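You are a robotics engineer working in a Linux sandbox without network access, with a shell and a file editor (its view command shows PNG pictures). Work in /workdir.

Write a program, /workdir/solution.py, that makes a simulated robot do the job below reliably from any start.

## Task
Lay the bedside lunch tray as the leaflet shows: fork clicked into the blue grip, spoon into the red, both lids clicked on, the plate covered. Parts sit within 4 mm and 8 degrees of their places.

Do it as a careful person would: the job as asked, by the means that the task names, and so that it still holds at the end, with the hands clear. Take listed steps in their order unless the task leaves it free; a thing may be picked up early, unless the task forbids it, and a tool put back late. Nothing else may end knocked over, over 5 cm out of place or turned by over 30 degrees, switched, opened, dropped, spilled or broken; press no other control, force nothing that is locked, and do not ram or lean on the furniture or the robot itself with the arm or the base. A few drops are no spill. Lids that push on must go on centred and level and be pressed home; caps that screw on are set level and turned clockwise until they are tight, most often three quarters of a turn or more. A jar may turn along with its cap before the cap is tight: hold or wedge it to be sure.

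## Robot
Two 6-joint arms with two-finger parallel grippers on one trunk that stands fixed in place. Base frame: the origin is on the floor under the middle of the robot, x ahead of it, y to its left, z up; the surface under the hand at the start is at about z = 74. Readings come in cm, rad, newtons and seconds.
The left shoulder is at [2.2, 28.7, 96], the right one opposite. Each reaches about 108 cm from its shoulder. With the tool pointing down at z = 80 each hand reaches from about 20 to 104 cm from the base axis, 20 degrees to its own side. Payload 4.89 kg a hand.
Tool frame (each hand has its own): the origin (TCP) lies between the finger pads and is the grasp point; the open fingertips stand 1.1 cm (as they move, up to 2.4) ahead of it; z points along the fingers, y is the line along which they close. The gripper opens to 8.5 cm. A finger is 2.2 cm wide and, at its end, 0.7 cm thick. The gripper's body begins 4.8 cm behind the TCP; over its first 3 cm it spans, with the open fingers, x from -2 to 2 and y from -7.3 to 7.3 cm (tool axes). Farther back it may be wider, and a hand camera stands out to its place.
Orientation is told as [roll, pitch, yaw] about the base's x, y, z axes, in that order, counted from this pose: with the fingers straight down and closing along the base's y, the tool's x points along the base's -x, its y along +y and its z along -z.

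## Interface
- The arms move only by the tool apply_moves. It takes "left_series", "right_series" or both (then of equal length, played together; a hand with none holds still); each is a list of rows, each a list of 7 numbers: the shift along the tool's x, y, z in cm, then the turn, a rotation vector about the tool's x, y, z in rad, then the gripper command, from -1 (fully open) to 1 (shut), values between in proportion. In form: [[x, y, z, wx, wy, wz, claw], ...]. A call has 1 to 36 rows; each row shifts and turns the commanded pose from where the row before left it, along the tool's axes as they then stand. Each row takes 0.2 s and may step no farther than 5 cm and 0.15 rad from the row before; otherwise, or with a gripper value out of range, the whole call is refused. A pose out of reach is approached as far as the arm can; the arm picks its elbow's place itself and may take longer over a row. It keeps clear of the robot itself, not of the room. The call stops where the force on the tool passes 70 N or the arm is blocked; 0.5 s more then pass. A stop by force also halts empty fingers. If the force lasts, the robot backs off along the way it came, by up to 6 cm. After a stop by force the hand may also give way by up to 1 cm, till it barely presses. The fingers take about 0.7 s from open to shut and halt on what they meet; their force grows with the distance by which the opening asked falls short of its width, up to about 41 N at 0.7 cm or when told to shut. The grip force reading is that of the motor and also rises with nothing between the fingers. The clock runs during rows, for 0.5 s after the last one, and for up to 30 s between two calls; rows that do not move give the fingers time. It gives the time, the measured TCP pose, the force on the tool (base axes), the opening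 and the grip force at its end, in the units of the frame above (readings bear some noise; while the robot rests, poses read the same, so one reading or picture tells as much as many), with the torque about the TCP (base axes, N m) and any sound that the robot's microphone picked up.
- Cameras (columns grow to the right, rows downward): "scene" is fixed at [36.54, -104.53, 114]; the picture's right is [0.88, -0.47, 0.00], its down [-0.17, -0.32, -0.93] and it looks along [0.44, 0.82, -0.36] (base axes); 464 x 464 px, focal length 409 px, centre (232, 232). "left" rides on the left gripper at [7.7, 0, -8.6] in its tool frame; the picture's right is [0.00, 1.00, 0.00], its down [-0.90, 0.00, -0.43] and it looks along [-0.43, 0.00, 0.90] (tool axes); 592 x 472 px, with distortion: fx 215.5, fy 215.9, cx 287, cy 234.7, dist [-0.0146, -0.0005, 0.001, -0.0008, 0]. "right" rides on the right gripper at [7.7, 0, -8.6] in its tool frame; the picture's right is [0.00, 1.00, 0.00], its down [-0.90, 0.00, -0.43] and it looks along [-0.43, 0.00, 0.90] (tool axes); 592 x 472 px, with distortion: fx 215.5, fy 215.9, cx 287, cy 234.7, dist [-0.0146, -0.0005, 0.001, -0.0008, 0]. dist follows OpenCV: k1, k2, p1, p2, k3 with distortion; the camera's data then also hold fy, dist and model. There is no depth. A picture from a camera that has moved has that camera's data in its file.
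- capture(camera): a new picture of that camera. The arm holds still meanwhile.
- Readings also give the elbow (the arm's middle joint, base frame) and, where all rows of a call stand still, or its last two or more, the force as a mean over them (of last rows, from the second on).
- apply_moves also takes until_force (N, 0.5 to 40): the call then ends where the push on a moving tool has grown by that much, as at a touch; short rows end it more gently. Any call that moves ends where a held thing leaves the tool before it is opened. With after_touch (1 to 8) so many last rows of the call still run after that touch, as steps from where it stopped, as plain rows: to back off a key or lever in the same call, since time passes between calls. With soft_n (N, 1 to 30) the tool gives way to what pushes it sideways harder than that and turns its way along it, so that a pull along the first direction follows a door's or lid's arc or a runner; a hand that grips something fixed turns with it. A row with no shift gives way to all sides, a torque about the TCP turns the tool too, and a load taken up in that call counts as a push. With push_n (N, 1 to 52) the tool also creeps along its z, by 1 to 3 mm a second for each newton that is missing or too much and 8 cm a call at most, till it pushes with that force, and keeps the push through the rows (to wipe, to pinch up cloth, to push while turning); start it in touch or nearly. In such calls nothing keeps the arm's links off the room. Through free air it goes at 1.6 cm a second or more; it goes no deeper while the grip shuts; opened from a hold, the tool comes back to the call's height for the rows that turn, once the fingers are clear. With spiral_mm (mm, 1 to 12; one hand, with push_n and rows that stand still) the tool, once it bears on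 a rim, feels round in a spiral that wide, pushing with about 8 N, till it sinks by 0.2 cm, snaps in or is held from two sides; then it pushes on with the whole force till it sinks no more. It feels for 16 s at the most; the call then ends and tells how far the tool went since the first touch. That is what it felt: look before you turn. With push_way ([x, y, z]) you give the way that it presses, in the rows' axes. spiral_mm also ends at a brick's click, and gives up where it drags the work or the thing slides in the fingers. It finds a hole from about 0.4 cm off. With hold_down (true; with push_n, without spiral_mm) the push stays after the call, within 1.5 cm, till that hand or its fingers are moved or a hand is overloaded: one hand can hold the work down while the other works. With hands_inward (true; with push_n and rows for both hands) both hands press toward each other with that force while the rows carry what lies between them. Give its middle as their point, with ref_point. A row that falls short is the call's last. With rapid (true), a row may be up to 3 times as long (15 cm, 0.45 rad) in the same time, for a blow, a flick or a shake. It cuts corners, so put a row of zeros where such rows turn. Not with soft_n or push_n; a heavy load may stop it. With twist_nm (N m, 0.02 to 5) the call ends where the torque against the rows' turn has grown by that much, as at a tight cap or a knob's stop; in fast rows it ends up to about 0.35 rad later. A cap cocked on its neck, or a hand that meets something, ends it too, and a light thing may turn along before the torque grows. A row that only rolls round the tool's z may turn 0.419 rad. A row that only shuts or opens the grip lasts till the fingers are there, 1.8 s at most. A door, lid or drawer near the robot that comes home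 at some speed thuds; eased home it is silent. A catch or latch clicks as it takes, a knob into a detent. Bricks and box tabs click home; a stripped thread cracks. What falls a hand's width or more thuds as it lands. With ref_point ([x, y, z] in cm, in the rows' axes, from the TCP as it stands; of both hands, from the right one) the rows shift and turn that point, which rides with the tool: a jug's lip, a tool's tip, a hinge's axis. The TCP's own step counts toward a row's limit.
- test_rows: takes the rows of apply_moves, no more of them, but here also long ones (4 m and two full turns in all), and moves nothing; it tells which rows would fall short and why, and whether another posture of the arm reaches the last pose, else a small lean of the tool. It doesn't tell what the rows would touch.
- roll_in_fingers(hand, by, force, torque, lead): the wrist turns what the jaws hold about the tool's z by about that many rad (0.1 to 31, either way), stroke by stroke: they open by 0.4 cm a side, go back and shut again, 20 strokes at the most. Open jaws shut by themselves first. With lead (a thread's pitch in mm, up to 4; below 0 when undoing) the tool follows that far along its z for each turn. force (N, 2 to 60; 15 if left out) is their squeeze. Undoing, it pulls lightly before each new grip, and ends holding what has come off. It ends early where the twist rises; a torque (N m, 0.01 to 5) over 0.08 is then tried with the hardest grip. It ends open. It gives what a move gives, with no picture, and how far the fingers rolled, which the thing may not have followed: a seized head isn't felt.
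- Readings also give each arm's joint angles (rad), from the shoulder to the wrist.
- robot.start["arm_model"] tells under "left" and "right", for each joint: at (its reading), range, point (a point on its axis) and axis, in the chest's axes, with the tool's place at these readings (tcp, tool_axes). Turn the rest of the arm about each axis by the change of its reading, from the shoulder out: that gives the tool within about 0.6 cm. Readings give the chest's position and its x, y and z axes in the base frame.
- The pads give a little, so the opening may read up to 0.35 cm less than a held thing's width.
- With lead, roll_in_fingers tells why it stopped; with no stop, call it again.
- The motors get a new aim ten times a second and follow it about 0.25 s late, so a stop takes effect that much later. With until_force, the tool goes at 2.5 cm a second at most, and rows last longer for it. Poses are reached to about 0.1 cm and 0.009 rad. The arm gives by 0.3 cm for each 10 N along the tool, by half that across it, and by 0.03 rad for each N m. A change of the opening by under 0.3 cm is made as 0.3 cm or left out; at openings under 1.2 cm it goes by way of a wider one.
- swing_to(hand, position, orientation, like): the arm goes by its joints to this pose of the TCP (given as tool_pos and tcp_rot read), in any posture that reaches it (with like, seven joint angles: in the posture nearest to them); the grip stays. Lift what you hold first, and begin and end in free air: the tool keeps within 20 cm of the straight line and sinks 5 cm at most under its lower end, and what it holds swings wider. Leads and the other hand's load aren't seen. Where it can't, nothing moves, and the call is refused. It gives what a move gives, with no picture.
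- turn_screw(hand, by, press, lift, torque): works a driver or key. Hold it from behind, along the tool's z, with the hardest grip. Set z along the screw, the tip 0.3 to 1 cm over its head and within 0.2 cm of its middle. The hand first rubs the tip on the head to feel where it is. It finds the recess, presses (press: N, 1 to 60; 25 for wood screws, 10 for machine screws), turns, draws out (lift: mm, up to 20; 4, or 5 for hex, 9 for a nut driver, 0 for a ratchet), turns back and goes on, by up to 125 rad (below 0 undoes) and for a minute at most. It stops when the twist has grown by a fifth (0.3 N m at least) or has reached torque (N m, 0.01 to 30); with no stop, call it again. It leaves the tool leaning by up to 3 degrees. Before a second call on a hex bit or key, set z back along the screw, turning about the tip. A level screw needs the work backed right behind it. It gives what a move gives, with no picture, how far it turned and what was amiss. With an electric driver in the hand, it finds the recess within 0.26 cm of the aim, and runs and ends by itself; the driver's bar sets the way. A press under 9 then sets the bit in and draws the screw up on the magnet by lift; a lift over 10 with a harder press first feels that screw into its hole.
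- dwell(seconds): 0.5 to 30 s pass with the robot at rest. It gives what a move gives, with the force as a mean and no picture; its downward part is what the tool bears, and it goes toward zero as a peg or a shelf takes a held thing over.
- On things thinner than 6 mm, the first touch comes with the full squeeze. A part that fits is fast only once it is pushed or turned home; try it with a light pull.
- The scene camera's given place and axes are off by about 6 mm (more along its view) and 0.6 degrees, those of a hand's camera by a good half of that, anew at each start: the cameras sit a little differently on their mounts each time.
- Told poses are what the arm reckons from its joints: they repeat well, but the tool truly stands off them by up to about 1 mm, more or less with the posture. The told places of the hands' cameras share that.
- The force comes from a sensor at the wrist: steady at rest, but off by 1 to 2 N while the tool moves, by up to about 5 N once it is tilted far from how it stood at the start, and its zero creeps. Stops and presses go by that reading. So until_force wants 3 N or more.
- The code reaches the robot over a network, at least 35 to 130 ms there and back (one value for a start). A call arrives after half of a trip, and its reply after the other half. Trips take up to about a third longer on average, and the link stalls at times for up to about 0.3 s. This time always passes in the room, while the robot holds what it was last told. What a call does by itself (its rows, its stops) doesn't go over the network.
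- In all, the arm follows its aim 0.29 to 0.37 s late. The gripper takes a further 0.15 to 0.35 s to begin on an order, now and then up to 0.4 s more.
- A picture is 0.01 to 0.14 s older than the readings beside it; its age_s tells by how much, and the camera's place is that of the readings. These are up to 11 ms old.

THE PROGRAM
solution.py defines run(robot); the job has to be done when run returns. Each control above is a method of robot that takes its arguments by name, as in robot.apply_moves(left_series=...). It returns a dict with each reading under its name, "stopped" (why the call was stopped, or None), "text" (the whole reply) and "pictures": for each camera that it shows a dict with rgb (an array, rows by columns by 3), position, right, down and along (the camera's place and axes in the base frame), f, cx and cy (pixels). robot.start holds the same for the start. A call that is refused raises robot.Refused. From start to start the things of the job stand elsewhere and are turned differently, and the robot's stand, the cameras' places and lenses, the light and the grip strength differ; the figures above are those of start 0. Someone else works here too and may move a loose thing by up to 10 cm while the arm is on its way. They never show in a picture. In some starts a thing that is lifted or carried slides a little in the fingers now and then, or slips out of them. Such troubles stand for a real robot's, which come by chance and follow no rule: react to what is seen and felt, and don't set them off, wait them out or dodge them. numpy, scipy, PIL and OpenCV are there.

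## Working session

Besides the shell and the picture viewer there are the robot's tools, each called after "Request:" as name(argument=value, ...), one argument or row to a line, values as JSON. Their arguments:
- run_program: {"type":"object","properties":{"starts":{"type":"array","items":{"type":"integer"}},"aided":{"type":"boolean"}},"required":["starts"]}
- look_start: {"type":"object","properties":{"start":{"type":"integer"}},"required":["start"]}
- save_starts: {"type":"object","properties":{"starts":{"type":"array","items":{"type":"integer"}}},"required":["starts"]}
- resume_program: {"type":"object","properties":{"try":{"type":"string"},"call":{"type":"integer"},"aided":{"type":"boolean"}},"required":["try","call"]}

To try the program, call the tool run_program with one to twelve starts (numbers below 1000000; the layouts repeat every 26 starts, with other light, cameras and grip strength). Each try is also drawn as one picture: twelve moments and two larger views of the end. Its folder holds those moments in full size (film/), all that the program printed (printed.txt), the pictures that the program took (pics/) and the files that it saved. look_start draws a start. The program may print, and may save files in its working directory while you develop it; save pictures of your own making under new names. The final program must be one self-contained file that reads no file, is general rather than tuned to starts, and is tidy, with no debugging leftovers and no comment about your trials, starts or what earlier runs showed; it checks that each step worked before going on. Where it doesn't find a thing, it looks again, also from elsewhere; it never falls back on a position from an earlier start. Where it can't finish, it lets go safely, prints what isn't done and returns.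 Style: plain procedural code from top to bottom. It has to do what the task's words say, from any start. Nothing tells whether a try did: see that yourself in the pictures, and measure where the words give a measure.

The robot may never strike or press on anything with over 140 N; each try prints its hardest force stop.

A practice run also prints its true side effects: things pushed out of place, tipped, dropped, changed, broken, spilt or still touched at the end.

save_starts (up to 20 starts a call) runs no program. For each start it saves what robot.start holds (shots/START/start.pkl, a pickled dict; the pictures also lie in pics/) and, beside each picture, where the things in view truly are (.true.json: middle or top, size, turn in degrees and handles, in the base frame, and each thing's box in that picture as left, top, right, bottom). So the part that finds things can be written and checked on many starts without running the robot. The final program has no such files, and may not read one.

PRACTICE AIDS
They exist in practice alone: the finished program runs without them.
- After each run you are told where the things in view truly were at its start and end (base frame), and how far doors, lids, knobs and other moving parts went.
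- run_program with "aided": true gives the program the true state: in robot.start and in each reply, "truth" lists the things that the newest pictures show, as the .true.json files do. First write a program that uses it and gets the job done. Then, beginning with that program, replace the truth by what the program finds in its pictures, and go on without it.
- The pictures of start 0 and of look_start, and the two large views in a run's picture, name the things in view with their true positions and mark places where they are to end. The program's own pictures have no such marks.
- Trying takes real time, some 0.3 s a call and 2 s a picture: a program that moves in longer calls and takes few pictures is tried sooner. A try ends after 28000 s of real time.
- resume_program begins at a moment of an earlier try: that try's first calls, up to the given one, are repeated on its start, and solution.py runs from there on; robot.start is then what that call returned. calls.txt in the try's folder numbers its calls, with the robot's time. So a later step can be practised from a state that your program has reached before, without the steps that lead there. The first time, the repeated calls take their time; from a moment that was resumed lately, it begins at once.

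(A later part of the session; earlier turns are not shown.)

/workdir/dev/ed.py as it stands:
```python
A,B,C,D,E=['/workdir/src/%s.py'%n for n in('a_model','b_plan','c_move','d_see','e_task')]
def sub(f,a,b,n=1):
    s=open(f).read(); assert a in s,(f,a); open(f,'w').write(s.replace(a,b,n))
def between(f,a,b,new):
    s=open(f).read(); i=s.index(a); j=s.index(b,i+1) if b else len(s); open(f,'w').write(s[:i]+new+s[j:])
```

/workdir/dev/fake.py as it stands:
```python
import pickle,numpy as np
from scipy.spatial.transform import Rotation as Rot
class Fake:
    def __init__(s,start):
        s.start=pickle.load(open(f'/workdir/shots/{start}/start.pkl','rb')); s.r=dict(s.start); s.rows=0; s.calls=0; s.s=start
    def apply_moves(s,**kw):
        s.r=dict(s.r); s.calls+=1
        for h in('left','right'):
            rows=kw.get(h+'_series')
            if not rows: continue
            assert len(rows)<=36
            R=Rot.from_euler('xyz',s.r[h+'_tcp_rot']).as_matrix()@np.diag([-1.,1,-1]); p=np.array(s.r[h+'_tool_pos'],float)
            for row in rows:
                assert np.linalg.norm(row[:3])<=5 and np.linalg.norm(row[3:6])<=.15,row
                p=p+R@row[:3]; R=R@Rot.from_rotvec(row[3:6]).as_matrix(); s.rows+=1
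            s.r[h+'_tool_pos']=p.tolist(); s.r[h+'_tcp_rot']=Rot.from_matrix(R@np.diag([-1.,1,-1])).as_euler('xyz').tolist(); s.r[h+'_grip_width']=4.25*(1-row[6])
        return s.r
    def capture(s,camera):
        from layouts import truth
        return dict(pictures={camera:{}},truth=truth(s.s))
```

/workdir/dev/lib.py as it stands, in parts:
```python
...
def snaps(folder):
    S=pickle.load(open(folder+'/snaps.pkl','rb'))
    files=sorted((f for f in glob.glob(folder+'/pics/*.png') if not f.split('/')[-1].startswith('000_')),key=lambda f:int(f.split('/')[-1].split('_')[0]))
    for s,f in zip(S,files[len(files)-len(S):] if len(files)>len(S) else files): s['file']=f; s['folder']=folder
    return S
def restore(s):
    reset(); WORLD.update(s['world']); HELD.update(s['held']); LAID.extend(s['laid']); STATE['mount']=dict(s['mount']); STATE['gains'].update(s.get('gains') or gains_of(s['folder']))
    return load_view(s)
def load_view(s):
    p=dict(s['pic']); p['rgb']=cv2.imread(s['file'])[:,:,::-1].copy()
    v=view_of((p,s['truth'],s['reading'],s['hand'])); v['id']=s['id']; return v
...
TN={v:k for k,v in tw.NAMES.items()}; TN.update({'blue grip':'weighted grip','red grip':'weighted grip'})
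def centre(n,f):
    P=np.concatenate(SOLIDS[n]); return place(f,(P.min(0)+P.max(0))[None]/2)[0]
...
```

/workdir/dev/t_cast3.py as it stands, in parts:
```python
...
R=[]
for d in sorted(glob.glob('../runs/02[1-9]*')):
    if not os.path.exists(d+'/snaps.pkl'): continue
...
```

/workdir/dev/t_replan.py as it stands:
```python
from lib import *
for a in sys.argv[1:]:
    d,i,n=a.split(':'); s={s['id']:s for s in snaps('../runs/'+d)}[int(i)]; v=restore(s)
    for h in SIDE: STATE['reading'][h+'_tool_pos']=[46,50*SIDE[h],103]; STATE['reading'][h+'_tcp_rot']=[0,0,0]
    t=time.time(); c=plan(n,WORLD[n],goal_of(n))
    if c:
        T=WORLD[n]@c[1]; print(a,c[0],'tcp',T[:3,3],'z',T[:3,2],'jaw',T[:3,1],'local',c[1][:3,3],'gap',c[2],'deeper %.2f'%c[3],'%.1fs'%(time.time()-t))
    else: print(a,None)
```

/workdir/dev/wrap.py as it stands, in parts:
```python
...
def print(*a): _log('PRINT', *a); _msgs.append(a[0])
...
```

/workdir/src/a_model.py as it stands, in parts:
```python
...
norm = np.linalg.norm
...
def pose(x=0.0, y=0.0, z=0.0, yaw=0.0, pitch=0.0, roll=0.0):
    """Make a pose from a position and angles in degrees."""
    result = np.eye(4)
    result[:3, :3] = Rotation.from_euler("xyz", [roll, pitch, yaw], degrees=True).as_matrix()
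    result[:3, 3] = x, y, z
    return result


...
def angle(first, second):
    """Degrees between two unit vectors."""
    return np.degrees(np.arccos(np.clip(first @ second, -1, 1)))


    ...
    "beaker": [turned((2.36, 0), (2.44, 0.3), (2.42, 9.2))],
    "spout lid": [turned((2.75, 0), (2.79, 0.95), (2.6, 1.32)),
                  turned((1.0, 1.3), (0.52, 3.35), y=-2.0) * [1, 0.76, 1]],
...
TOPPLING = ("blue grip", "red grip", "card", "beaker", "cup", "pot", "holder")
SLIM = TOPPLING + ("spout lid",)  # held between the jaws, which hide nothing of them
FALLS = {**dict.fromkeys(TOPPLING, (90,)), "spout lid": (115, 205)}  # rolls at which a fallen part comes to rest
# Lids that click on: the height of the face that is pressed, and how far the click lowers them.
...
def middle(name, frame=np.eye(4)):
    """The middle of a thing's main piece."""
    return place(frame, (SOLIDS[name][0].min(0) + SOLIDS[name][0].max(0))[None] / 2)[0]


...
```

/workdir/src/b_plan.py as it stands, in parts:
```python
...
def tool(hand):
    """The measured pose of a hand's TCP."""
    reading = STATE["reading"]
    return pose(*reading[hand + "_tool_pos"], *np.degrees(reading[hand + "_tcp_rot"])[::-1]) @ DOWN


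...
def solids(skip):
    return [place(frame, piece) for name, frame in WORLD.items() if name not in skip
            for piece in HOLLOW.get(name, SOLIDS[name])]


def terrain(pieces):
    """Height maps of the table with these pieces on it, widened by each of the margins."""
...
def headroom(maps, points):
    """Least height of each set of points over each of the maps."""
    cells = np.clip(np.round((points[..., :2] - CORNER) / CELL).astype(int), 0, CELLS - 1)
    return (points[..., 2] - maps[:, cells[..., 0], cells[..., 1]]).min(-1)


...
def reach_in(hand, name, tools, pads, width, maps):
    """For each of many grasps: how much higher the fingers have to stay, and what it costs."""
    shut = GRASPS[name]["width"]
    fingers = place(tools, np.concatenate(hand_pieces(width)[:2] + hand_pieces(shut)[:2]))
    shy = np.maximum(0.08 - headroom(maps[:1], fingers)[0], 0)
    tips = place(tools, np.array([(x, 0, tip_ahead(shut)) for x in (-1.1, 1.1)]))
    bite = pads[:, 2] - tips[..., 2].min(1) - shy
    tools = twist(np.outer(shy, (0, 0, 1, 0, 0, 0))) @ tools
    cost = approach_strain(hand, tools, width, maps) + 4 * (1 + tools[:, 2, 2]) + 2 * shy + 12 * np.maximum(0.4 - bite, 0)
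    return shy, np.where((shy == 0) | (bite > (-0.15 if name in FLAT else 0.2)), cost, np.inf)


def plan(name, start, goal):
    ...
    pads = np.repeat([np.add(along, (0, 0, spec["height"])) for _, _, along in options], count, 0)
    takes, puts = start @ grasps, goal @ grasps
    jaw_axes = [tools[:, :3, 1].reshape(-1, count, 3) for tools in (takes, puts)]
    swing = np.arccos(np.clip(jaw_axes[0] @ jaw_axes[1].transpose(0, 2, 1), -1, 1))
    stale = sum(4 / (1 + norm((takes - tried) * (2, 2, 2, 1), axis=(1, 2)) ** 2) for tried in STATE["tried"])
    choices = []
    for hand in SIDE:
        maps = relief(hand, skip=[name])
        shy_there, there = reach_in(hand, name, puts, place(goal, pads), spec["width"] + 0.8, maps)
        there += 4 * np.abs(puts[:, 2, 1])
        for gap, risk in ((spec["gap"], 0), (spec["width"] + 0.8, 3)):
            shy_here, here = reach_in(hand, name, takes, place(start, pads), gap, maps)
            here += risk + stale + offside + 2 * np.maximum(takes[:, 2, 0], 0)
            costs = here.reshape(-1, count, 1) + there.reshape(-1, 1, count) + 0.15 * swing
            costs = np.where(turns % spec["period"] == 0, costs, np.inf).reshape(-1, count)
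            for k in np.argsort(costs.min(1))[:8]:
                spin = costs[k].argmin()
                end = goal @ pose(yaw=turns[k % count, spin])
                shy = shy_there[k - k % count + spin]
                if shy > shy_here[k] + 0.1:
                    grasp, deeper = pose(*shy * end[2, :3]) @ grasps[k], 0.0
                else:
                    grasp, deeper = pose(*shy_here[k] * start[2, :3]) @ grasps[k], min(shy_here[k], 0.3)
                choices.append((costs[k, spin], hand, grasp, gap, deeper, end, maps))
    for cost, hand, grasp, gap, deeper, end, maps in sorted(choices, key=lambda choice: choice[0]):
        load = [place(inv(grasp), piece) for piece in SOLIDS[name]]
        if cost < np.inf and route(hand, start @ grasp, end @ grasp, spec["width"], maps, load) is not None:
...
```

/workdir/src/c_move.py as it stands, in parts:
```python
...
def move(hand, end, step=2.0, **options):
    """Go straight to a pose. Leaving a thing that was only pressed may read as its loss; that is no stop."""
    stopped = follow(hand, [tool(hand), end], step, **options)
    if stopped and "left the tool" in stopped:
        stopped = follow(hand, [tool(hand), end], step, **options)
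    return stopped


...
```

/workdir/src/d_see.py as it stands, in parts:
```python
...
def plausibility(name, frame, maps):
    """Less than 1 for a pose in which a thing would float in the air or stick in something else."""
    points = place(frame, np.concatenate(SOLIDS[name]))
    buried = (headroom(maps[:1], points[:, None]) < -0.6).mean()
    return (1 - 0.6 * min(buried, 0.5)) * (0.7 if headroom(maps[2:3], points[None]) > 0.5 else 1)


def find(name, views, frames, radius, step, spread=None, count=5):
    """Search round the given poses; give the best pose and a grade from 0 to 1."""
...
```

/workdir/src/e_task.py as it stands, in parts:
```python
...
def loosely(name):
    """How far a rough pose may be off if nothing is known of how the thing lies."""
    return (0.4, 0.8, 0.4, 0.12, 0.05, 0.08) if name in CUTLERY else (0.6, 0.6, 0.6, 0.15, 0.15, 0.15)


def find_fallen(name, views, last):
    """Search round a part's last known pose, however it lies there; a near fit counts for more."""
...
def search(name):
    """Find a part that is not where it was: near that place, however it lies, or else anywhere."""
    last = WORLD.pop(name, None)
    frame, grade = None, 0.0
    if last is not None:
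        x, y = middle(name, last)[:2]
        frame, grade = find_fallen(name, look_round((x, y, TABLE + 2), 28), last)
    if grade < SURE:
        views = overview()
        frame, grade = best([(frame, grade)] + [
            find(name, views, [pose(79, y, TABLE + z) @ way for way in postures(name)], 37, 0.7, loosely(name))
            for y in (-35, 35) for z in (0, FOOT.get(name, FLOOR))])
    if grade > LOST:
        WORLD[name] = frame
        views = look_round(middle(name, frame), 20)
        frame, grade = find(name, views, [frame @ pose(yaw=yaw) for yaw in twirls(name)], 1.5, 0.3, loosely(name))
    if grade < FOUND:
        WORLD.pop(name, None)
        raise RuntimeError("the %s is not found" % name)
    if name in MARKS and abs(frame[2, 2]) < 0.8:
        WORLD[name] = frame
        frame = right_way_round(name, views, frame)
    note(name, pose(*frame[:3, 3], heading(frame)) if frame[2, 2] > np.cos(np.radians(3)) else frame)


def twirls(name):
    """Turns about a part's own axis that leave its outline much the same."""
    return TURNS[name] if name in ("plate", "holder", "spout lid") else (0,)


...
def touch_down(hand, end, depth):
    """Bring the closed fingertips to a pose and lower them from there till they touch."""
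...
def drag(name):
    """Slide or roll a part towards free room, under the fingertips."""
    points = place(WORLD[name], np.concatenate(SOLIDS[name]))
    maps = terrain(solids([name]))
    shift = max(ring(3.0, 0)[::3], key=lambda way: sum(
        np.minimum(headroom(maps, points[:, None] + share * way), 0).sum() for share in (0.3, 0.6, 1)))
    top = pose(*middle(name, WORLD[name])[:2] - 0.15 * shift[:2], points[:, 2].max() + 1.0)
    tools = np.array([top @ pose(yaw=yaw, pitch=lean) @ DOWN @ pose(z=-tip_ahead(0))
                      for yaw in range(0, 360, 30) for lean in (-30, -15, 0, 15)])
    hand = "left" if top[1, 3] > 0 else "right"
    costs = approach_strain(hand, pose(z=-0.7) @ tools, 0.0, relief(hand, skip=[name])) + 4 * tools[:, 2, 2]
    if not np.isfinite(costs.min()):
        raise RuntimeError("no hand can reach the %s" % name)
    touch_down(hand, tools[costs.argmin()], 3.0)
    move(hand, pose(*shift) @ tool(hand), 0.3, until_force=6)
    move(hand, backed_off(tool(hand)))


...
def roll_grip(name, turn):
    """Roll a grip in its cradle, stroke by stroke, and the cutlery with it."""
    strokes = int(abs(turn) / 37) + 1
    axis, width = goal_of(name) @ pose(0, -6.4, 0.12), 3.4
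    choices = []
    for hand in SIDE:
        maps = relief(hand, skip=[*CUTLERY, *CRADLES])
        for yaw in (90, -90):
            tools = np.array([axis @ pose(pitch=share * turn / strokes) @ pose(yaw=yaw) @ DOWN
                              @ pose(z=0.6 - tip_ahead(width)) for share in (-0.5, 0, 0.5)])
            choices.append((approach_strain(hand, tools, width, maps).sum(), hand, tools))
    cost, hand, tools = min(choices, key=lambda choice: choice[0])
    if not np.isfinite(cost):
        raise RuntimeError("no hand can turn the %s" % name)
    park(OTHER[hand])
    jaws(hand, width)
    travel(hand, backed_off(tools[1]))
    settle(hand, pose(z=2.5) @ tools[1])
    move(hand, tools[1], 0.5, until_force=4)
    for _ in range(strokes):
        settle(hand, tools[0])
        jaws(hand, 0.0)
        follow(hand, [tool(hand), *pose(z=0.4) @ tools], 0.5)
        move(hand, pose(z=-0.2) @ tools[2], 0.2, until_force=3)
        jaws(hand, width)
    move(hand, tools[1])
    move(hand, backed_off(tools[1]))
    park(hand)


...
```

```bash
cd /workdir/dev; python - <<'E'
from ed import *
sub(B,'''    """For each of many grasps: how much higher the fingers have to stay, and what it costs."""''',
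'''    """For each of many grasps: how much higher the fingers have to stay, how deep they then bite, and the cost."""''')
sub(B,'shy = np.maximum(0.08 - headroom(maps[:1], fingers)[0], 0)','shy = np.maximum(0.08 - headroom(maps[1:2], fingers)[0], 0)')
sub(B,'    return shy, np.where((shy == 0)','    return shy, bite, np.where((shy == 0)')
sub(B,'shy_there, there = reach_in','shy_there, bite_there, there = reach_in')
sub(B,'shy_here, here = reach_in','shy_here, bite_here, here = reach_in')
sub(B,'(spec["width"] + 0.8, 3)):','(spec["width"] + 0.8, 3 if start[2, 2] > 0.98 else 0.3)):')
between(B,'                shy = shy_there[k - k % count + spin]','                choices.append(','''                j = k - k % count + spin
                raised = shy_there[j] * end[2, :3] if shy_there[j] > shy_here[k] + 0.1 else shy_here[k] * start[2, :3]
                grasp, deeper = pose(*raised) @ grasps[k], np.clip(0.45 - min(bite_here[k], bite_there[j]), 0, 0.3)
''')
sub(E,'''    touch_down(hand, tools[costs.argmin()], 3.0)
    move(hand, pose(*shift) @ tool(hand), 0.3, until_force=6)
''','''    touch_down(hand, tools[costs.argmin()], 1.0 + np.ptp(points[:, 2]))
    move(hand, pose(z=-0.15) @ tool(hand))
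    move(hand, pose(*shift) @ tool(hand), 0.3, until_force=8)
''')
E
cat > t_flipfit.py <<'E'
exec(open('lib.py').read())
for d,n,i0 in (('026_start141','spout lid',779),('026_start141','spout lid',685),('026_start145','spout lid',799),('026_start147','spout lid',823),('026_start141','spout lid',652),('024_start131','spout lid',611),('024_start130','spout lid',1369),('026_start145','cup',170),('026_start145','cup',202),('026_start145','cup',270)):
    S=snaps('../runs/'+d); k=[s['id'] for s in S].index(i0); restore(S[k]); V=[load_view(s) for s in S[k:k+4]]
    t=[t for t in S[k]['truth'] if t['name']==TN[n]][0]
    f,g=find_fallen(n,V,pose(*t['centre'][:2],80)@pose(1.5,-1))
    h=1.32 if n!='cup' else 3.02
    f2,g2=find(n,V,[f@pose(z=h,roll=180)@pose(yaw=y) for y in twirls(n)],.6,.3,loosely(n)); maps=terrain(solids([n]))
    print(d,n,'true',t['tilt'],'found %.0f g %.2f p %.2f e %.1f'%(angle(f[:3,2],(0,0,1)),g,plausibility(n,f,maps),norm(centre(n,f)-t['centre'])),'| flipped %.0f g %.2f p %.2f'%(angle(f2[:3,2],(0,0,1)),g2,plausibility(n,f2,maps)),flush=True)
E
python t_flipfit.py
```

```text
026_start141 spout lid true 17 found 167 g 0.75 p 0.95 e 2.3 | flipped 15 g 0.77 p 1.00
026_start141 spout lid true 152 found 151 g 0.60 p 1.00 e 0.1 | flipped 30 g 0.52 p 1.00
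026_start145 spout lid true 151 found 153 g 0.69 p 1.00 e 0.1 | flipped 26 g 0.58 p 1.00
026_start147 spout lid true 141 found 141 g 0.70 p 1.00 e 0.1 | flipped 39 g 0.60 p 1.00
026_start141 spout lid true 109 found 109 g 0.74 p 1.00 e 0.1 | flipped 70 g 0.59 p 1.00
024_start131 spout lid true 123 found 124 g 0.72 p 0.92 e 0.1 | flipped 56 g 0.54 p 1.00
024_start130 spout lid true 27 found 26 g 0.78 p 1.00 e 0.1 | flipped 155 g 0.73 p 0.88
026_start145 cup true 45 found 131 g 0.61 p 1.00 e 0.6 | flipped 47 g 0.59 p 0.99
026_start145 cup true 28 found 29 g 0.71 p 1.00 e 0.1 | flipped 147 g 0.62 p 1.00
026_start145 cup true 40 found 79 g 0.41 p 1.00 e 0.2 | flipped 137 g 0.53 p 1.00
```

```bash
cd /workdir/dev; python - <<'E'
from ed import *
sub(D,'''    """Less than 1 for a pose in which a thing would float in the air or stick in something else."""''',
'''    """Less than 1 for a pose in which a thing would stand on its head, float or stick in something else."""''')
sub(D,'''    return (1 - 0.6 * min(buried, 0.5)) * (0.7 if headroom(maps[2:3], points[None]) > 0.5 else 1)''',
'''    floating = headroom(maps[2:3], points[None])[0, 0] > 0.5
    return (1 - 0.6 * min(buried, 0.5)) * (1 - 0.3 * floating) * (1 - 0.08 * (frame[2, 2] < -0.5))''')
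sub(E,'''        frame, grade = find(name, views, [frame @ pose(yaw=yaw) for yaw in twirls(name)], 1.5, 0.3, loosely(name))
''','''        ways = [frame, frame @ pose(z=2 * middle(name)[2], roll=180)][:2 if frame[2, 2] < -0.5 else 1]
        frames = [way @ pose(yaw=yaw) for way in ways for yaw in twirls(name)]
        frame, grade = find(name, views, frames, 1.5, 0.3, loosely(name))
''')
sub(A,'''FALLS = {**dict.fromkeys(TOPPLING, (90,)), "spout lid": (115, 205)}  # rolls at which a fallen part comes to rest''',
'''# The rolls at which a fallen part comes to rest, on the table or on an edge.
FALLS = {**dict.fromkeys(TOPPLING, (90,)), "cup": (40, 90), "pot": (40, 90), "spout lid": (115, 205)}''')
E
python - <<'E'
s=open('t_flipfit.py').read()
i=s.index("    h=1.32")
s=s[:i]+'''    V=[load_view(s) for s in S[k+4:k+8]]; f1,g1=f,g
    ways=[f,f@pose(z=2*middle(n)[2],roll=180)][:2 if f[2,2]<-.5 else 1]
    f,g=find(n,V,[w@pose(yaw=y) for w in ways for y in twirls(n)],1.5,.3,loosely(n))
    print(d,n,'true',t['tilt'],'first %.0f %.2f'%(angle(f1[:3,2],(0,0,1)),g1),'found %.0f g %.2f e %.1f'%(angle(f[:3,2],(0,0,1)),g,norm(centre(n,f)-t['centre'])),flush=True)
'''
open('t_flipfit.py','w').write(s)
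E
python t_flipfit.py; python t_replan.py "026_start143:591:card" "026_start146:353:card" "026_start146:624:card" "026_start144:388:card" "025_start135:414:card" "025_start135:455:card"
```

```text
026_start141 spout lid true 17 first 167 0.75 found 15 g 0.77 e 0.0
026_start141 spout lid true 152 first 151 0.60 found 151 g 0.66 e 0.1
026_start145 spout lid true 151 first 153 0.69 found 153 g 0.63 e 0.2
026_start147 spout lid true 141 first 141 0.70 found 142 g 0.67 e 0.1
026_start141 spout lid true 109 first 109 0.74 found 109 g 0.71 e 0.1
024_start131 spout lid true 123 first 124 0.72 found 57 g 0.62 e 2.0
024_start130 spout lid true 27 first 26 0.78 found 25 g 0.76 e 0.1
026_start145 cup true 45 first 49 0.60 found 46 g 0.74 e 0.1
026_start145 cup true 28 first 29 0.71 found 28 g 0.79 e 0.1
026_start145 cup true 40 first 42 0.70 found 41 g 0.70 e 0.0
026_start143:591:card right tcp [78.619  4.6   78.158] z [ 0.461 -0.027 -0.887] jaw [ 0.05   0.999 -0.004] local [0.004 1.355 5.046] gap 7.6 deeper 0.00 0.3s
026_start146:353:card left tcp [81.884 20.734 78.085] z [ 0.737  0.002 -0.675] jaw [-0.009  1.    -0.006] local [0.007 1.234 5.166] gap 6.8 deeper 0.00 0.3s
026_start146:624:card None
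026_start144:388:card left tcp [75.483  0.314 76.376] z [-0.378 -0.098 -0.921] jaw [ 0.241 -0.971  0.005] local [0.    0.494 3.168] gap 7.6 deeper 0.00 0.3s
025_start135:414:card right tcp [84.773  5.074 76.956] z [ 0.735  0.069 -0.675] jaw [-0.069  0.997  0.028] local [-0.042  1.863  4.001] gap 6.8 deeper 0.26 0.2s
025_start135:455:card None
```

```bash
cd /workdir/dev; (timeout 570 python t_dry.py 0 1 2 3 4 5 6 > ../tmp/dry1.txt 2>&1 &  timeout 570 python t_dry.py 7 8 9 10 11 12 > ../tmp/dry2.txt 2>&1; wait); cat ../tmp/dry1.txt ../tmp/dry2.txt | sed -E 's/[a-z]+ [lr][0-9]+\/[0-9.]+\/[0-9]+ //g'; cat cases.py | head -30; nproc
```

```text
0 [] set() 273 1905 23
1 [] set() 276 1915 25
2 [] set() 278 2146 23
3 [] set() 290 2049 27
4 [] set() 276 1908 25
5 [] set() 274 1874 23
6 [] set() 275 1934 23
7 [] set() 273 1886 23
8 [] set() 273 1900 25
9 [] set() 274 1898 25
10 [] set() 275 1883 21
11 [] set() 275 1913 24
12 [] set() 275 1927 27
CASES=pickle.load(open('../tmp/cases.pkl','rb')); _SN={}
def load_case(k):
    c=CASES[k]; S=_SN.setdefault(c['folder'],None) or snaps(c['folder']); _SN.clear(); _SN[c['folder']]=S
    restore(S[c['first'][0]]); V=[load_view(S[i]) for i in c['first']]; W=[load_view(S[i]) for i in c['second']]
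    WORLD.pop(c['name'],None)
    return c,V,W
def centre(n,f):
    P=np.concatenate(SOLIDS[n]); return place(f,(P.min(0)+P.max(0))[None]/2)[0]
def tilt(n,f): return angle(f[:3,1 if n in CUTLERY else 2],(0,0,1))
def fm(f): return '<%.1f %.1f %.1f|%.0f %.0f %.0f>'%(*f[:3,3],*Rotation.from_matrix(f[:3,:3]).as_euler('ZYX',degrees=True))
2
```

```bash
cd /workdir; ls; wc -l src/*.py; cat dev/build.sh; ls runs | tail -20; free -m
```

```text
dev
pics
runs
shots
solution.py
src
start0
tmp
  228 src/a_model.py
  241 src/b_plan.py
  110 src/c_move.py
  384 src/d_see.py
  694 src/e_task.py
 1657 total
#!/bin/bash
cd /workdir; cat src/a_model.py src/b_plan.py src/c_move.py src/d_see.py src/e_task.py $@ > solution.py; python -m pyflakes solution.py 2>/dev/null; python -c "import ast;ast.parse(open('solution.py').read())"; wc -l solution.py
024_start129
024_start130
024_start131
024_start132
025_start133
025_start134
025_start135
025_start136
025_start137
025_start138
025_start139
025_start140
026_start141
026_start142
026_start143
026_start144
026_start145
026_start146
026_start147
026_start148
               total        used        free      shared  buff/cache   available
Mem:            3984         346        3159          13         737        3638
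Swap:              0           0           0
```

```bash
cd /workdir; cat src/d_see.py
```

```text
# ------------------------------------------------------------------ vision

def chain(*corners):
    return np.array(corners, float)


def mirrored(z, *half):
    """A closed flat outline from its right half."""
    points = np.array([(x, y, z) for x, y in half], float)
    return np.r_[points, points[::-1] * [-1, 1, 1], points[:1]]


def around(radius, z, x=0.0, y=0.0):
    return ring(radius, z, x, y)[:48:8]


# Edges that show from any side above, besides a thing's silhouette.
LINES = {
    "tray": [chain((x, -11.5, 1.72), (x, 11.5, 1.72)) for x in (-20, -19.67, 19.67, 20)]
    + [chain((a, s * y, 1.72), (b, s * y, 1.72))
       for a, b, s in ((-17.5, 17.5, 1), (-17.5, -3, -1), (12, 17.5, -1)) for y in (13.67, 14)],
    "leaflet": [place(LEAN, line) for line in (
        chain((-21, 0, 29.7), (-21, 0, 0), (21, 0, 0), (21, 0, 29.7), (-21, 0, 29.7)),
        chain((7, 0, 2), (16.7, 0, 2), (16.7, 0, 8.7), (7, 0, 8.7), (7, 0, 2)))],
    "rest": [chain((4.2, 2.5, 0.6), (4.2, -5.2, 0.6)), chain((-4.2, 2.5, 0.6), (-4.2, -5.2, 0.6)),
             chain((-4.2, -5.3, 1.4), (4.2, -5.3, 1.4))]
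    + [chain((x, -6.1, 1.6), (x, 1.7, 1.6)) for x in (-3.02, -1.98, 1.98, 3.02)],
    "blue grip": [ring(1.27, 10), ring(0.62, 10)],
    "red grip": [ring(1.27, 10), ring(0.62, 10)],
    "fork": [mirrored(0.2, (0.3, -6.6), (0.52, -6.0), (0.52, 1.5), (1.27, 2.9), (1.27, 4.0))]
    + [chain((x + s, 4.2, 0.3), (x + s, 7.2, 0.6)) for x in (-1.08, -0.36, 0.36, 1.08) for s in (-0.12, 0.12)],
    "spoon": [mirrored(0.2, (0.52, 1.3), (0.52, -6.0), (0.3, -6.6))[:-1], ring(1.68, 0.3) * [1, 1.55, 1] + [0, 4.0, 0]],
    "pot": [ring(2.6, 4.42)],
    "cup": [ring(2.0, 3.02), ring(1.68, 3.02)],
    "card": [chain((-2.95, y, 5), (2.95, y, 5)) for y in (-0.17, 0.17)]
    + [chain((x, 0, 1.3), (x, 0, 5)) for x in (-2.95, 2.95)],
    "plate": [ring(8.25, 3.17), ring(7.85, 3.2)] + [ring(2.33, 1.3, x, y) for x, y in MOUNDS],
    "cover": [ring(8.8, 0.7)],
    "bowl": [ring(4.17, 4.7), ring(3.81, 4.7)],
    "bowl lid": [ring(4.5, 0.7)],
    "holder": [ring(2.86, 5.0), ring(2.55, 5.0)]
    + [chain((3.1 * s, y, 4.5), (5.6 * s, y, 4.5)) for s in (1, -1) for y in (-0.4, 0.4)],
    "beaker": [ring(2.42, 9.17), ring(2.11, 9.17)],
    "spout lid": [ring(2.8, 0.9), ring(0.52, 3.35, y=-2.0) * [1, 0.76, 1], ring(1.0, 1.3, y=-2.0) * [1, 0.76, 1]],
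}
# Which of those lines are true edges; the others only stand in for the silhouette in a first search.
RIMS = {"card": slice(2), "cover": slice(0), "bowl lid": slice(0), "plate": slice(2), "spout lid": slice(1, 2)}
RIDGES = [ring(radius, 1.2, x, y) for x, y, radius in RINGS.values()]
# Edges that run on past the ends of cutlery belong to something else, and count against it.
BEYOND = [chain((x, a, 0.2), (x, b, 0.2)) for x in (-0.52, 0.52) for a, b in ((-12, -7.5), (8, 12.5))]

# Hue and its leeway in degrees, least and most saturation.
COLOURS = {"red": (-6, 14, 0.55, 1), "maroon": (-10, 20, 0.17, 0.6), "orange": (30, 9, 0.42, 1),
           "yellow": (52, 10, 0.4, 1), "green": (76, 20, 0.22, 1), "blue": (223, 10, 0.42, 1),
           "tan": (32, 7, 0.2, 0.42), "brown": (26, 6, 0.35, 0.65), "pale": (0, 180, 0, 0.29)}
TRAY_COLOUR = np.array([1.175, 1.0, 0.79])  # red, green and blue under plain light
SPINE = chain(*((0, 0, z) for z in (0.4, 2.5, 5, 7.5, 9.3)))

# Points of each thing that show a known colour.
SPOTS = {
    "tray": {"tan": block((-17, 17), (-11, 11), (FLOOR, FLOOR))[::71]},
    "leaflet": {"pale": place(LEAN, block((-20, 20), (0, 0), (1, 28))[::211]),
                "maroon": place(LEAN, chain((-7.3, 0, 6), (9.3, 0, 4.4), (15.5, 0, 3.5), (-18, 0, 14.4), (-0.4, 0, 14.2)))},
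    "rest": {"brown": chain(*((0, y, 0.6) for y in (-4.7, -2, 1, 3))),
             "pale": chain(*((x, y, 1.6) for x in (-2.5, 2.5) for y in (-4, -1, 3, 4.5)))},
    "blue grip": {"blue": SPINE},
    "red grip": {"red": SPINE},
    "fork": {"pale": chain(*((0, y, 0.2) for y in (-5, -3, -1, 1, 3)))},
    "spoon": {"pale": chain(*((0, y, 0.2) for y in (-5, -3, -1, 1, 3)))},
    "pot": {"orange": np.r_[around(1.6, 3.2), around(1.6, 0.8)]},
    "cup": {"pale": around(1.2, 2.0)},
    "card": {"yellow": chain(*((x, 0, z) for x in (-2.3, 0, 2.3) for z in (0.3, 2, 4.6)))},
    "plate": {"red": around(7.2, 2.0), "green": around(1, 2, *MOUNDS[0]), "orange": around(1, 2, *MOUNDS[1])},
    "cover": {"maroon": np.r_[around(7.5, 1.8), around(3.5, 2.5)]},
    "bowl": {"green": around(1.4, 3.3), "pale": around(4.0, 4.7)},
    "bowl lid": {"maroon": around(3.4, 1.0)},
    "holder": {"blue": np.r_[around(2.0, 3.5), [(x, 0, 4.4) for x in (-5.3, -4, 4, 5.3)]]},
    "beaker": {"pale": SPINE},
    "spout lid": {"blue": around(2.0, 1.0)},
}


def photograph(hand):
    """Take a picture with a hand's camera and prepare it for matching."""
    picture = STATE["robot"].capture(camera=hand)["pictures"][hand]
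    told = pose(*picture["position"])
    told[:3, :3] = np.c_[picture["right"], picture["down"], picture["along"]]
    rgb = picture["rgb"][:380].astype(np.float32)
    red, green, blue = cv2.split(rgb)
    tone = cv2.merge([(red + green + blue) / 3, red - blue, 1.2 * green - 0.6 * (red + blue)])
    smooth = cv2.GaussianBlur(tone, (0, 0), 0.8)
    dx, dy = (cv2.Sobel(smooth, -1, a, 1 - a, scale=0.125) / (smooth[..., :1] + 40) for a in (1, 0))
    power = (dx * dx + dy * dy).sum(2)
    noise = float(np.sqrt(np.median(power)))
    grain = np.dstack([(dx * dx - dy * dy).sum(2), 2 * (dx * dy).sum(2)]) / (power + (2 * noise + 0.01) ** 2)[..., None]
    nominal = tool(hand) @ CAMERA
    hands = [place(tool(side), piece) for side in SIDE for piece in hand_pieces(opening(side))[:5 if side == hand else 7]]
    return {"hand": hand, "hands": hands,
            "camera": nominal @ twist(untwist(inv(nominal) @ told) / 2),
            "focal": np.array([picture["f"], picture["fy"]]), "middle": np.array([picture["cx"], picture["cy"]]) - 0.5,
            "lens": picture["dist"], "tone": tone, "grain": grain, "noise": noise,
            "colour": (cv2.GaussianBlur(rgb, (0, 0), 1) / 255).astype(np.float16)}


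def camera_of(view):
    return view["camera"] @ STATE["mount"][view["hand"]]


def project(view, points, camera=None):
    """Pixels of base-frame points; points behind or far beside the camera fall outside the picture."""
    camera = camera_of(view) if camera is None else camera
    local = (points - camera[:3, 3]) @ camera[:3, :3]
    depth = np.maximum(local[..., 2], 0.05)
    x, y = local[..., 0] / depth, local[..., 1] / depth
    k1, k2, p1, p2, k3 = view["lens"]
    square = np.minimum(x * x + y * y, 5)
    gain = 1 + square * (k1 + square * (k2 + square * k3)) + 2 * np.clip(p1 * y + p2 * x, -0.1, 0.1)
    return np.stack([x * gain + p2 * square, y * gain + p1 * square], -1) * view["focal"] + view["middle"]


def lookup(image, pixels):
    """Values of an image at pixels; its border stands for all that lies outside."""
    columns = np.clip(pixels[..., 0] + 0.5, 0, image.shape[1] - 1).astype(int)
    return image[np.clip(pixels[..., 1] + 0.5, 0, image.shape[0] - 1).astype(int), columns]


def screen(view, name):
    """For each pixel, the height below which a point of this thing may be hidden there."""
    held = name in [part for part, _ in HELD.values()]
    pieces = [] if held and name in SLIM else [(piece, np.inf) for piece in view["hands"]]
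    if not held:
        slack = {"tray": 0.3, "fork": -1.0, "spoon": -1.0}
        pieces += [(piece, piece[:, 2].max() - slack.get(other, 0.8)) for other, frame in WORLD.items()
                   if other != name for piece in (place(frame, piece) for piece in SOLIDS[other])]
    camera = camera_of(view)
    image = np.zeros(view["tone"].shape[:2], np.float32)
    for piece, top in sorted(pieces, key=lambda pair: pair[1]):
        piece = piece[(piece - camera[:3, 3]) @ camera[:3, 2] > 0.5]
        if len(piece):
            hull = cv2.convexHull(np.round(project(view, piece)).astype(np.int32))
            cv2.fillConvexPoly(image, hull, float(min(top, 1e3)))
    image[[0, -1]] = image[:, [0, -1]] = 1e3
    return cv2.dilate(image, np.ones((5, 5)))


def sample(lines, spacing):
    """Evenly spaced points on polylines, and a second point just ahead of each."""
    pairs = []
    for line in lines:
        marks = np.r_[0, np.cumsum(norm(np.diff(line, axis=0), axis=1))]
        count = max(2, int(marks[-1] / spacing))
        at = (np.arange(count) + 0.5) * marks[-1] / count + np.array([[0], [0.01]])
        pairs.append(np.stack([np.interp(at, marks, line[:, axis]) for axis in range(3)], -1))
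    return np.concatenate(pairs, 1)


def spacing_for(name, count):
    return sum(norm(np.diff(line, axis=0), axis=1).sum() for line in LINES[name]) / count


def outline(name, frame, view):
    """The edges of a thing as this view should show them, as polylines in its own frame."""
    if name in ("tray", "leaflet", "rest", "fork", "spoon"):
        return LINES[name]
    eye = (inv(frame) @ camera_of(view))[2, 3]
    lines = [line for line in LINES[name][RIMS.get(name, slice(None))] if eye > line[0, 2] + 1]
    for piece in SOLIDS[name][:1 if name == "holder" else None]:
        hull = cv2.convexHull(project(view, place(frame, piece)).astype(np.float32), returnPoints=False)[:, 0]
        lines = lines + [piece[np.r_[hull, hull[0]]]]
    return lines


def balance(views, points, strength):
    """Set each camera's colour gains so that the warmer of these points show the colour of the tray."""
    for hand in SIDE:
        shown = np.concatenate([
            lookup(view["colour"], pixels)[lookup(screen(view, "tray"), pixels) < points[:, 2]]
            for view in views if view["hand"] == hand for pixels in [project(view, points)]]) + np.float32(0.002)
        shown = shown[np.argsort(shown[:, 0] / shown[:, 2])][int(0.7 * len(shown)):int(0.85 * len(shown)) + 1]
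        STATE["gains"][hand] = (TRAY_COLOUR / np.median(shown / shown[:, 1:2], 0)) ** strength


def tint(view, colour, pixels):
    """How much some pixels look like a colour, from 0 to 1; glare may be any colour."""
    usual, leeway, least, most = COLOURS[colour]
    rgb = lookup(view["colour"], pixels).astype(np.float32) * STATE["gains"][view["hand"]].astype(np.float32)
    hue, saturation, value = cv2.cvtColor(rgb.reshape(1, -1, 3), cv2.COLOR_RGB2HSV)[0].T.reshape(3, *rgb.shape[:-1])
    off = np.abs((hue - usual + 180) % 360 - 180) - leeway
    alike = 1 - np.maximum(off / 8, np.maximum(least - saturation, saturation - most) / 0.15)
    return np.clip(alike, 0.55 * ((value > 0.9) & (saturation < 0.25)), 1)


def colour_score(name, views, screens, frames):
    """Share of a thing's spots that show their colour, for each of many poses."""
    shares = []
    for colour, spots in SPOTS[name].items():
        points = place(frames, spots)
        total, seen = 0.0, 0.0
        for view, hidden in zip(views, screens):
            pixels = project(view, points)
            free = lookup(hidden, pixels) < points[..., 2]
            total, seen = total + (tint(view, colour, pixels) * free).sum(1), seen + free.sum(1)
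        shares.append((total + 0.3) / (seen + 1))
    return np.mean(shares, 0)


def likeness(name, views, screens, frames, slack, rough=False):
    """Score many like poses by the colours and by the grain along the edges, to within slack cm."""
    colour = colour_score(name, views, screens, frames)
    keep = colour > max(0.33, 0.6 * colour.max())
    likely = frames[colour.argmax()]
    against = sample(BEYOND, 1.5) if name in CUTLERY and rough else np.zeros((2, 0, 3))
    total, seen = 0.0, 0.0
    for view, hidden in zip(views, screens):
        lines = LINES[name] if rough else outline(name, likely, view)
        model = sample(lines + (RIDGES if name == "tray" else []), spacing_for(name, 32))
        weights = np.r_[np.ones(model.shape[1]), np.full(against.shape[1], -1.6)]
        points = place(frames[keep, None], np.concatenate([model, against], 1))
        pixels = project(view, points)
        dx, dy = np.moveaxis(pixels[:, 1] - pixels[:, 0], -1, 0)
        blur = np.clip(round(220 * slack / (camera_of(view)[2, 3] - likely[2, 3] + 3)) / 2, 0.5, 5)
        if view.get("blurred", (0,))[0] != blur:
            view["blurred"] = blur, cv2.GaussianBlur(view["grain"], (0, 0), blur)
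        edge = lookup(view["blurred"][1], pixels[:, 0])
        edge = ((dy * dy - dx * dx) * edge[..., 0] - 2 * dx * dy * edge[..., 1]) / (dx * dx + dy * dy + 1e-12)
        free = lookup(hidden, pixels[:, 0]) < points[:, 0, :, 2]
        total, seen = total + (np.where(weights > 0, edge, np.maximum(edge, 0)) * free) @ weights, seen + free[:, weights > 0].sum(1)
    colour[keep] *= total / (seen + 12)
    return colour * keep


def scan(name, views, screens, frames, radius, step, count):
    """Shift each of the poses over a grid; give so many separate fits, best first."""
    line = np.arange(-int(radius / step), int(radius / step) + 1) * step
    shifts = twist(np.stack(np.meshgrid(line, line, 0, 0, 0, 0), -1).reshape(-1, 6))
    scores = np.array([likeness(name, views, screens, shifts @ frame, step, frame[2, 2] > 0.9) for frame in frames])
    for frame, score in zip(frames, scores):
        for other in WORLD.keys() - {name, "tray", "rest", "stand"}:
            score[norm((shifts[:, :3, 3] + frame[:3, 3] - WORLD[other][:3, 3]) * [1, 1, 4], axis=1) < 1.5] = 0
    axes = np.array(frames)[:, :3, 1 if name in CUTLERY else 2]
    fits = []
    while len(fits) < count and scores.max() > 0:
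        which, where = np.unravel_index(scores.argmax(), scores.shape)
        fits.append(shifts[where] @ frames[which])
        scores[np.ix_(axes @ axes[which] > 0.85, norm(shifts[:, :2, 3] - shifts[where, :2, 3], axis=1) < 1.5)] = 0
    return fits


def centred(name, frame):
    """Axes through a thing's middle along which its pose is varied: its own for cutlery, else the base's."""
    return frame @ pose(*middle(name)) if name in CUTLERY else pose(*middle(name, frame))


def hunt(name, views, screens, frame, spread, pivot=None):
    """Try many poses round this one, ever nearer to the best so far."""
    trials = np.random.default_rng(0).normal(size=(100 * np.count_nonzero(spread), 6)) * spread
    trials[0] = 0
    for share in (1, 0.7, 0.5, 0.35, 0.2):
        about = centred(name, frame) if pivot is None else pivot
        frames = about @ twist(share * trials) @ inv(about) @ frame
        frame = frames[likeness(name, views, screens, frames, 0.5 * share).argmax()]
    return frame


def match(name, view, hidden, frame, model, window, ridge):
    """Find the picture's edge (or bright ridge) nearest to each model point, across its line.

    An edge counts for little unless one side shows the thing's colour.
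    Gives the visible points, the pixels found, weights, and the normals there, shorter where the thing is near.
    """
    points = place(frame, model)
    pixels, ahead = project(view, points)
    free = lookup(hidden, pixels) < points[0, :, 2]
    points, pixels, along = points[0, free], pixels[free], (ahead - pixels)[free]
    along /= norm(along, axis=1, keepdims=True) + 1e-12
    across = along[:, ::-1] * [1, -1]
    camera = camera_of(view)
    scale = view["focal"][0] / ((points - camera[:3, 3]) @ camera[:3, 2])
    stretch = np.maximum(scale / 10, 1) if ridge else np.ones(len(points))
    steps = np.arange(-24, 25) * 0.5
    offsets = steps * stretch[:, None]
    grid = (pixels[:, None, None] + offsets[..., None, None] * across[:, None, None]
            + np.arange(-2, 3)[:, None] * along[:, None, None]).astype(np.float32)
    if len(points) == 0:
        return model[0, free], pixels, scale, across
    profile = cv2.remap(view["tone"], grid.reshape(len(points), -1, 2), None, cv2.INTER_LINEAR)
    profile = profile.reshape(len(points), len(steps), 5, 3).mean(2)
    if ridge:
        strength = -12 * gaussian_filter1d(np.log(profile[..., 0] + 10), 2.6, order=2, mode="nearest")
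    else:
        strength = 2 * norm(gaussian_filter1d(profile, 1.5, 1, order=1, mode="nearest"), axis=2)
        strength /= profile[:, 16:33, :1].mean(1) + 40
    left, middle, right = strength[:, :-2], strength[:, 1:-1], strength[:, 2:]
    peaks = (middle > left) & (middle >= right) & (lookup(hidden, grid[:, 1:-1, 2]) < points[:, 2:])
    spots = offsets[:, 1:-1] + 0.25 * stretch[:, None] * (left - right) / np.minimum(left - 2 * middle + right, -1e-9)
    weights = peaks * np.maximum(middle, 0) ** 2 / (middle ** 2 + (1.5 * view["noise"] + 0.012) ** 2)
    own = np.max([tint(view, colour, grid[:, 1:-1, 2]) for colour in SPOTS[name]], 0)
    weights *= 0.25 + 0.75 * maximum_filter1d(own, 11)
    reach = np.maximum(window * scale, 1.0)[:, None]
    best = np.arange(len(points)), np.argmax(weights * np.abs(middle) ** 0.3 * np.exp(-0.5 * (spots / reach) ** 2), 1)
    weights = weights[best] * (np.abs(spots[best]) < 3 * reach[:, 0])
    found = pixels + np.where(weights > 0, spots[best], 0)[:, None] * across
    return model[0, free], found, weights, across / np.maximum(0.07 * scale, 1)[:, None]


def polish(name, views, screens, frame, spread, pivot=None, mount_spread=(0,) * 6, windows=(0.35, 0.2, 0.1, 0.05)):
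    """Fit a pose to the edges; give it with the share of its visible edges that were found.

    spread says how far it may be off (shift, turn) along the pivot's axes; mount_spread
    says the same of the cameras, whose mounts are then fitted too.
    """
    pivot = centred(name, frame) if pivot is None else pivot
    spread = np.r_[spread, mount_spread, mount_spread].astype(float)
    free = np.flatnonzero(spread)
    mounts, change = dict(STATE["mount"]), np.zeros(18)

    def changed(values):
        return (pivot @ twist(values[:6]) @ inv(pivot) @ frame,
                {hand: mounts[hand] @ twist(values[6 + 6 * k:12 + 6 * k]) for k, hand in enumerate(SIDE)})

    def misfit(values):
        trial, trial_mounts = changed(values)
        return np.concatenate([
            ((project(view, place(trial, points), view["camera"] @ trial_mounts[view["hand"]]) - found) * across).sum(1)
            for view, (points, found, _, across) in matches])

    for window in windows:
        current, STATE["mount"] = changed(change)
        matches = []
        for view, hidden in zip(views, screens):
            model = sample(outline(name, current, view), spacing_for(name, 140 if name == "tray" else 50))
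            matches.append((view, match(name, view, hidden, current, model, window, False)))
            if name == "tray":
                matches.append((view, match(name, view, hidden, current, sample(RIDGES, 0.6), window, True)))
        weights = np.concatenate([found[2] for _, found in matches])
        for _ in range(3):
            errors = misfit(change)
            slopes = np.stack([misfit(change + 1e-4 * np.eye(18)[k]) - errors for k in free], 1) / 1e-4
            trust = weights / (1 + (errors / (0.5 + 6 * window)) ** 2)
            change[free] -= np.linalg.solve((slopes.T * trust) @ slopes + np.diag(spread[free] ** -2),
                                            (slopes.T * trust) @ errors + change[free] / spread[free] ** 2)
    current, STATE["mount"] = changed(change)
    return current, (weights * np.exp(-0.5 * misfit(change) ** 2)).sum() / (len(weights) + 10)


TURNS = {"tray": range(0, 360, 4), "leaflet": range(-110, -69, 4), "fork": range(0, 360, 6), "spoon": range(0, 360, 6),
         "rest": range(0, 360, 10), "card": range(-180, 0, 10), "plate": range(0, 360, 20), "holder": range(0, 180, 10),
         "spout lid": range(0, 360, 15)}


def resting(name, frame):
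    """How far the pose of a thing may be off, if it rests at the height and tilt that it is known to have."""
    return 0.5, 0.5, 0, 0, 0, 0.12 if name in TURNS or frame[2, 2] < 0.9 else 0


def fit(name, views, frame, spread, **options):
    """Fit a pose to pictures; give it with a grade from 0 to 1."""
    screens = [screen(view, name) for view in views]
    frame, edges = polish(name, views, screens, frame, spread, **options)
    return frame, edges * (0.7 + 0.3 * colour_score(name, views, screens, frame[None])[0])


def plausibility(name, frame, maps):
    """Less than 1 for a pose in which a thing would stand on its head, float or stick in something else."""
    points = place(frame, np.concatenate(SOLIDS[name]))
    buried = (headroom(maps[:1], points[:, None]) < -0.6).mean()
    floating = headroom(maps[2:3], points[None])[0, 0] > 0.5
    return (1 - 0.6 * min(buried, 0.5)) * (1 - 0.3 * floating) * (1 - 0.08 * (frame[2, 2] < -0.5))


def find(name, views, frames, radius, step, spread=None, count=5):
    """Search round the given poses; give the best pose and a grade from 0 to 1."""
    screens = [screen(view, name) for view in views]
    results = []
    for rough in scan(name, views, screens, frames, radius, step, count):
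        freedom = spread or resting(name, rough)
        results.append(fit(name, views, hunt(name, views, screens, rough, freedom), freedom))
    maps = terrain(solids([name]))
    return max(results, key=lambda result: result[1] * plausibility(name, result[0], maps), default=(frames[0], 0.0))


def best(results):
    return max(results, key=lambda result: result[1])
```

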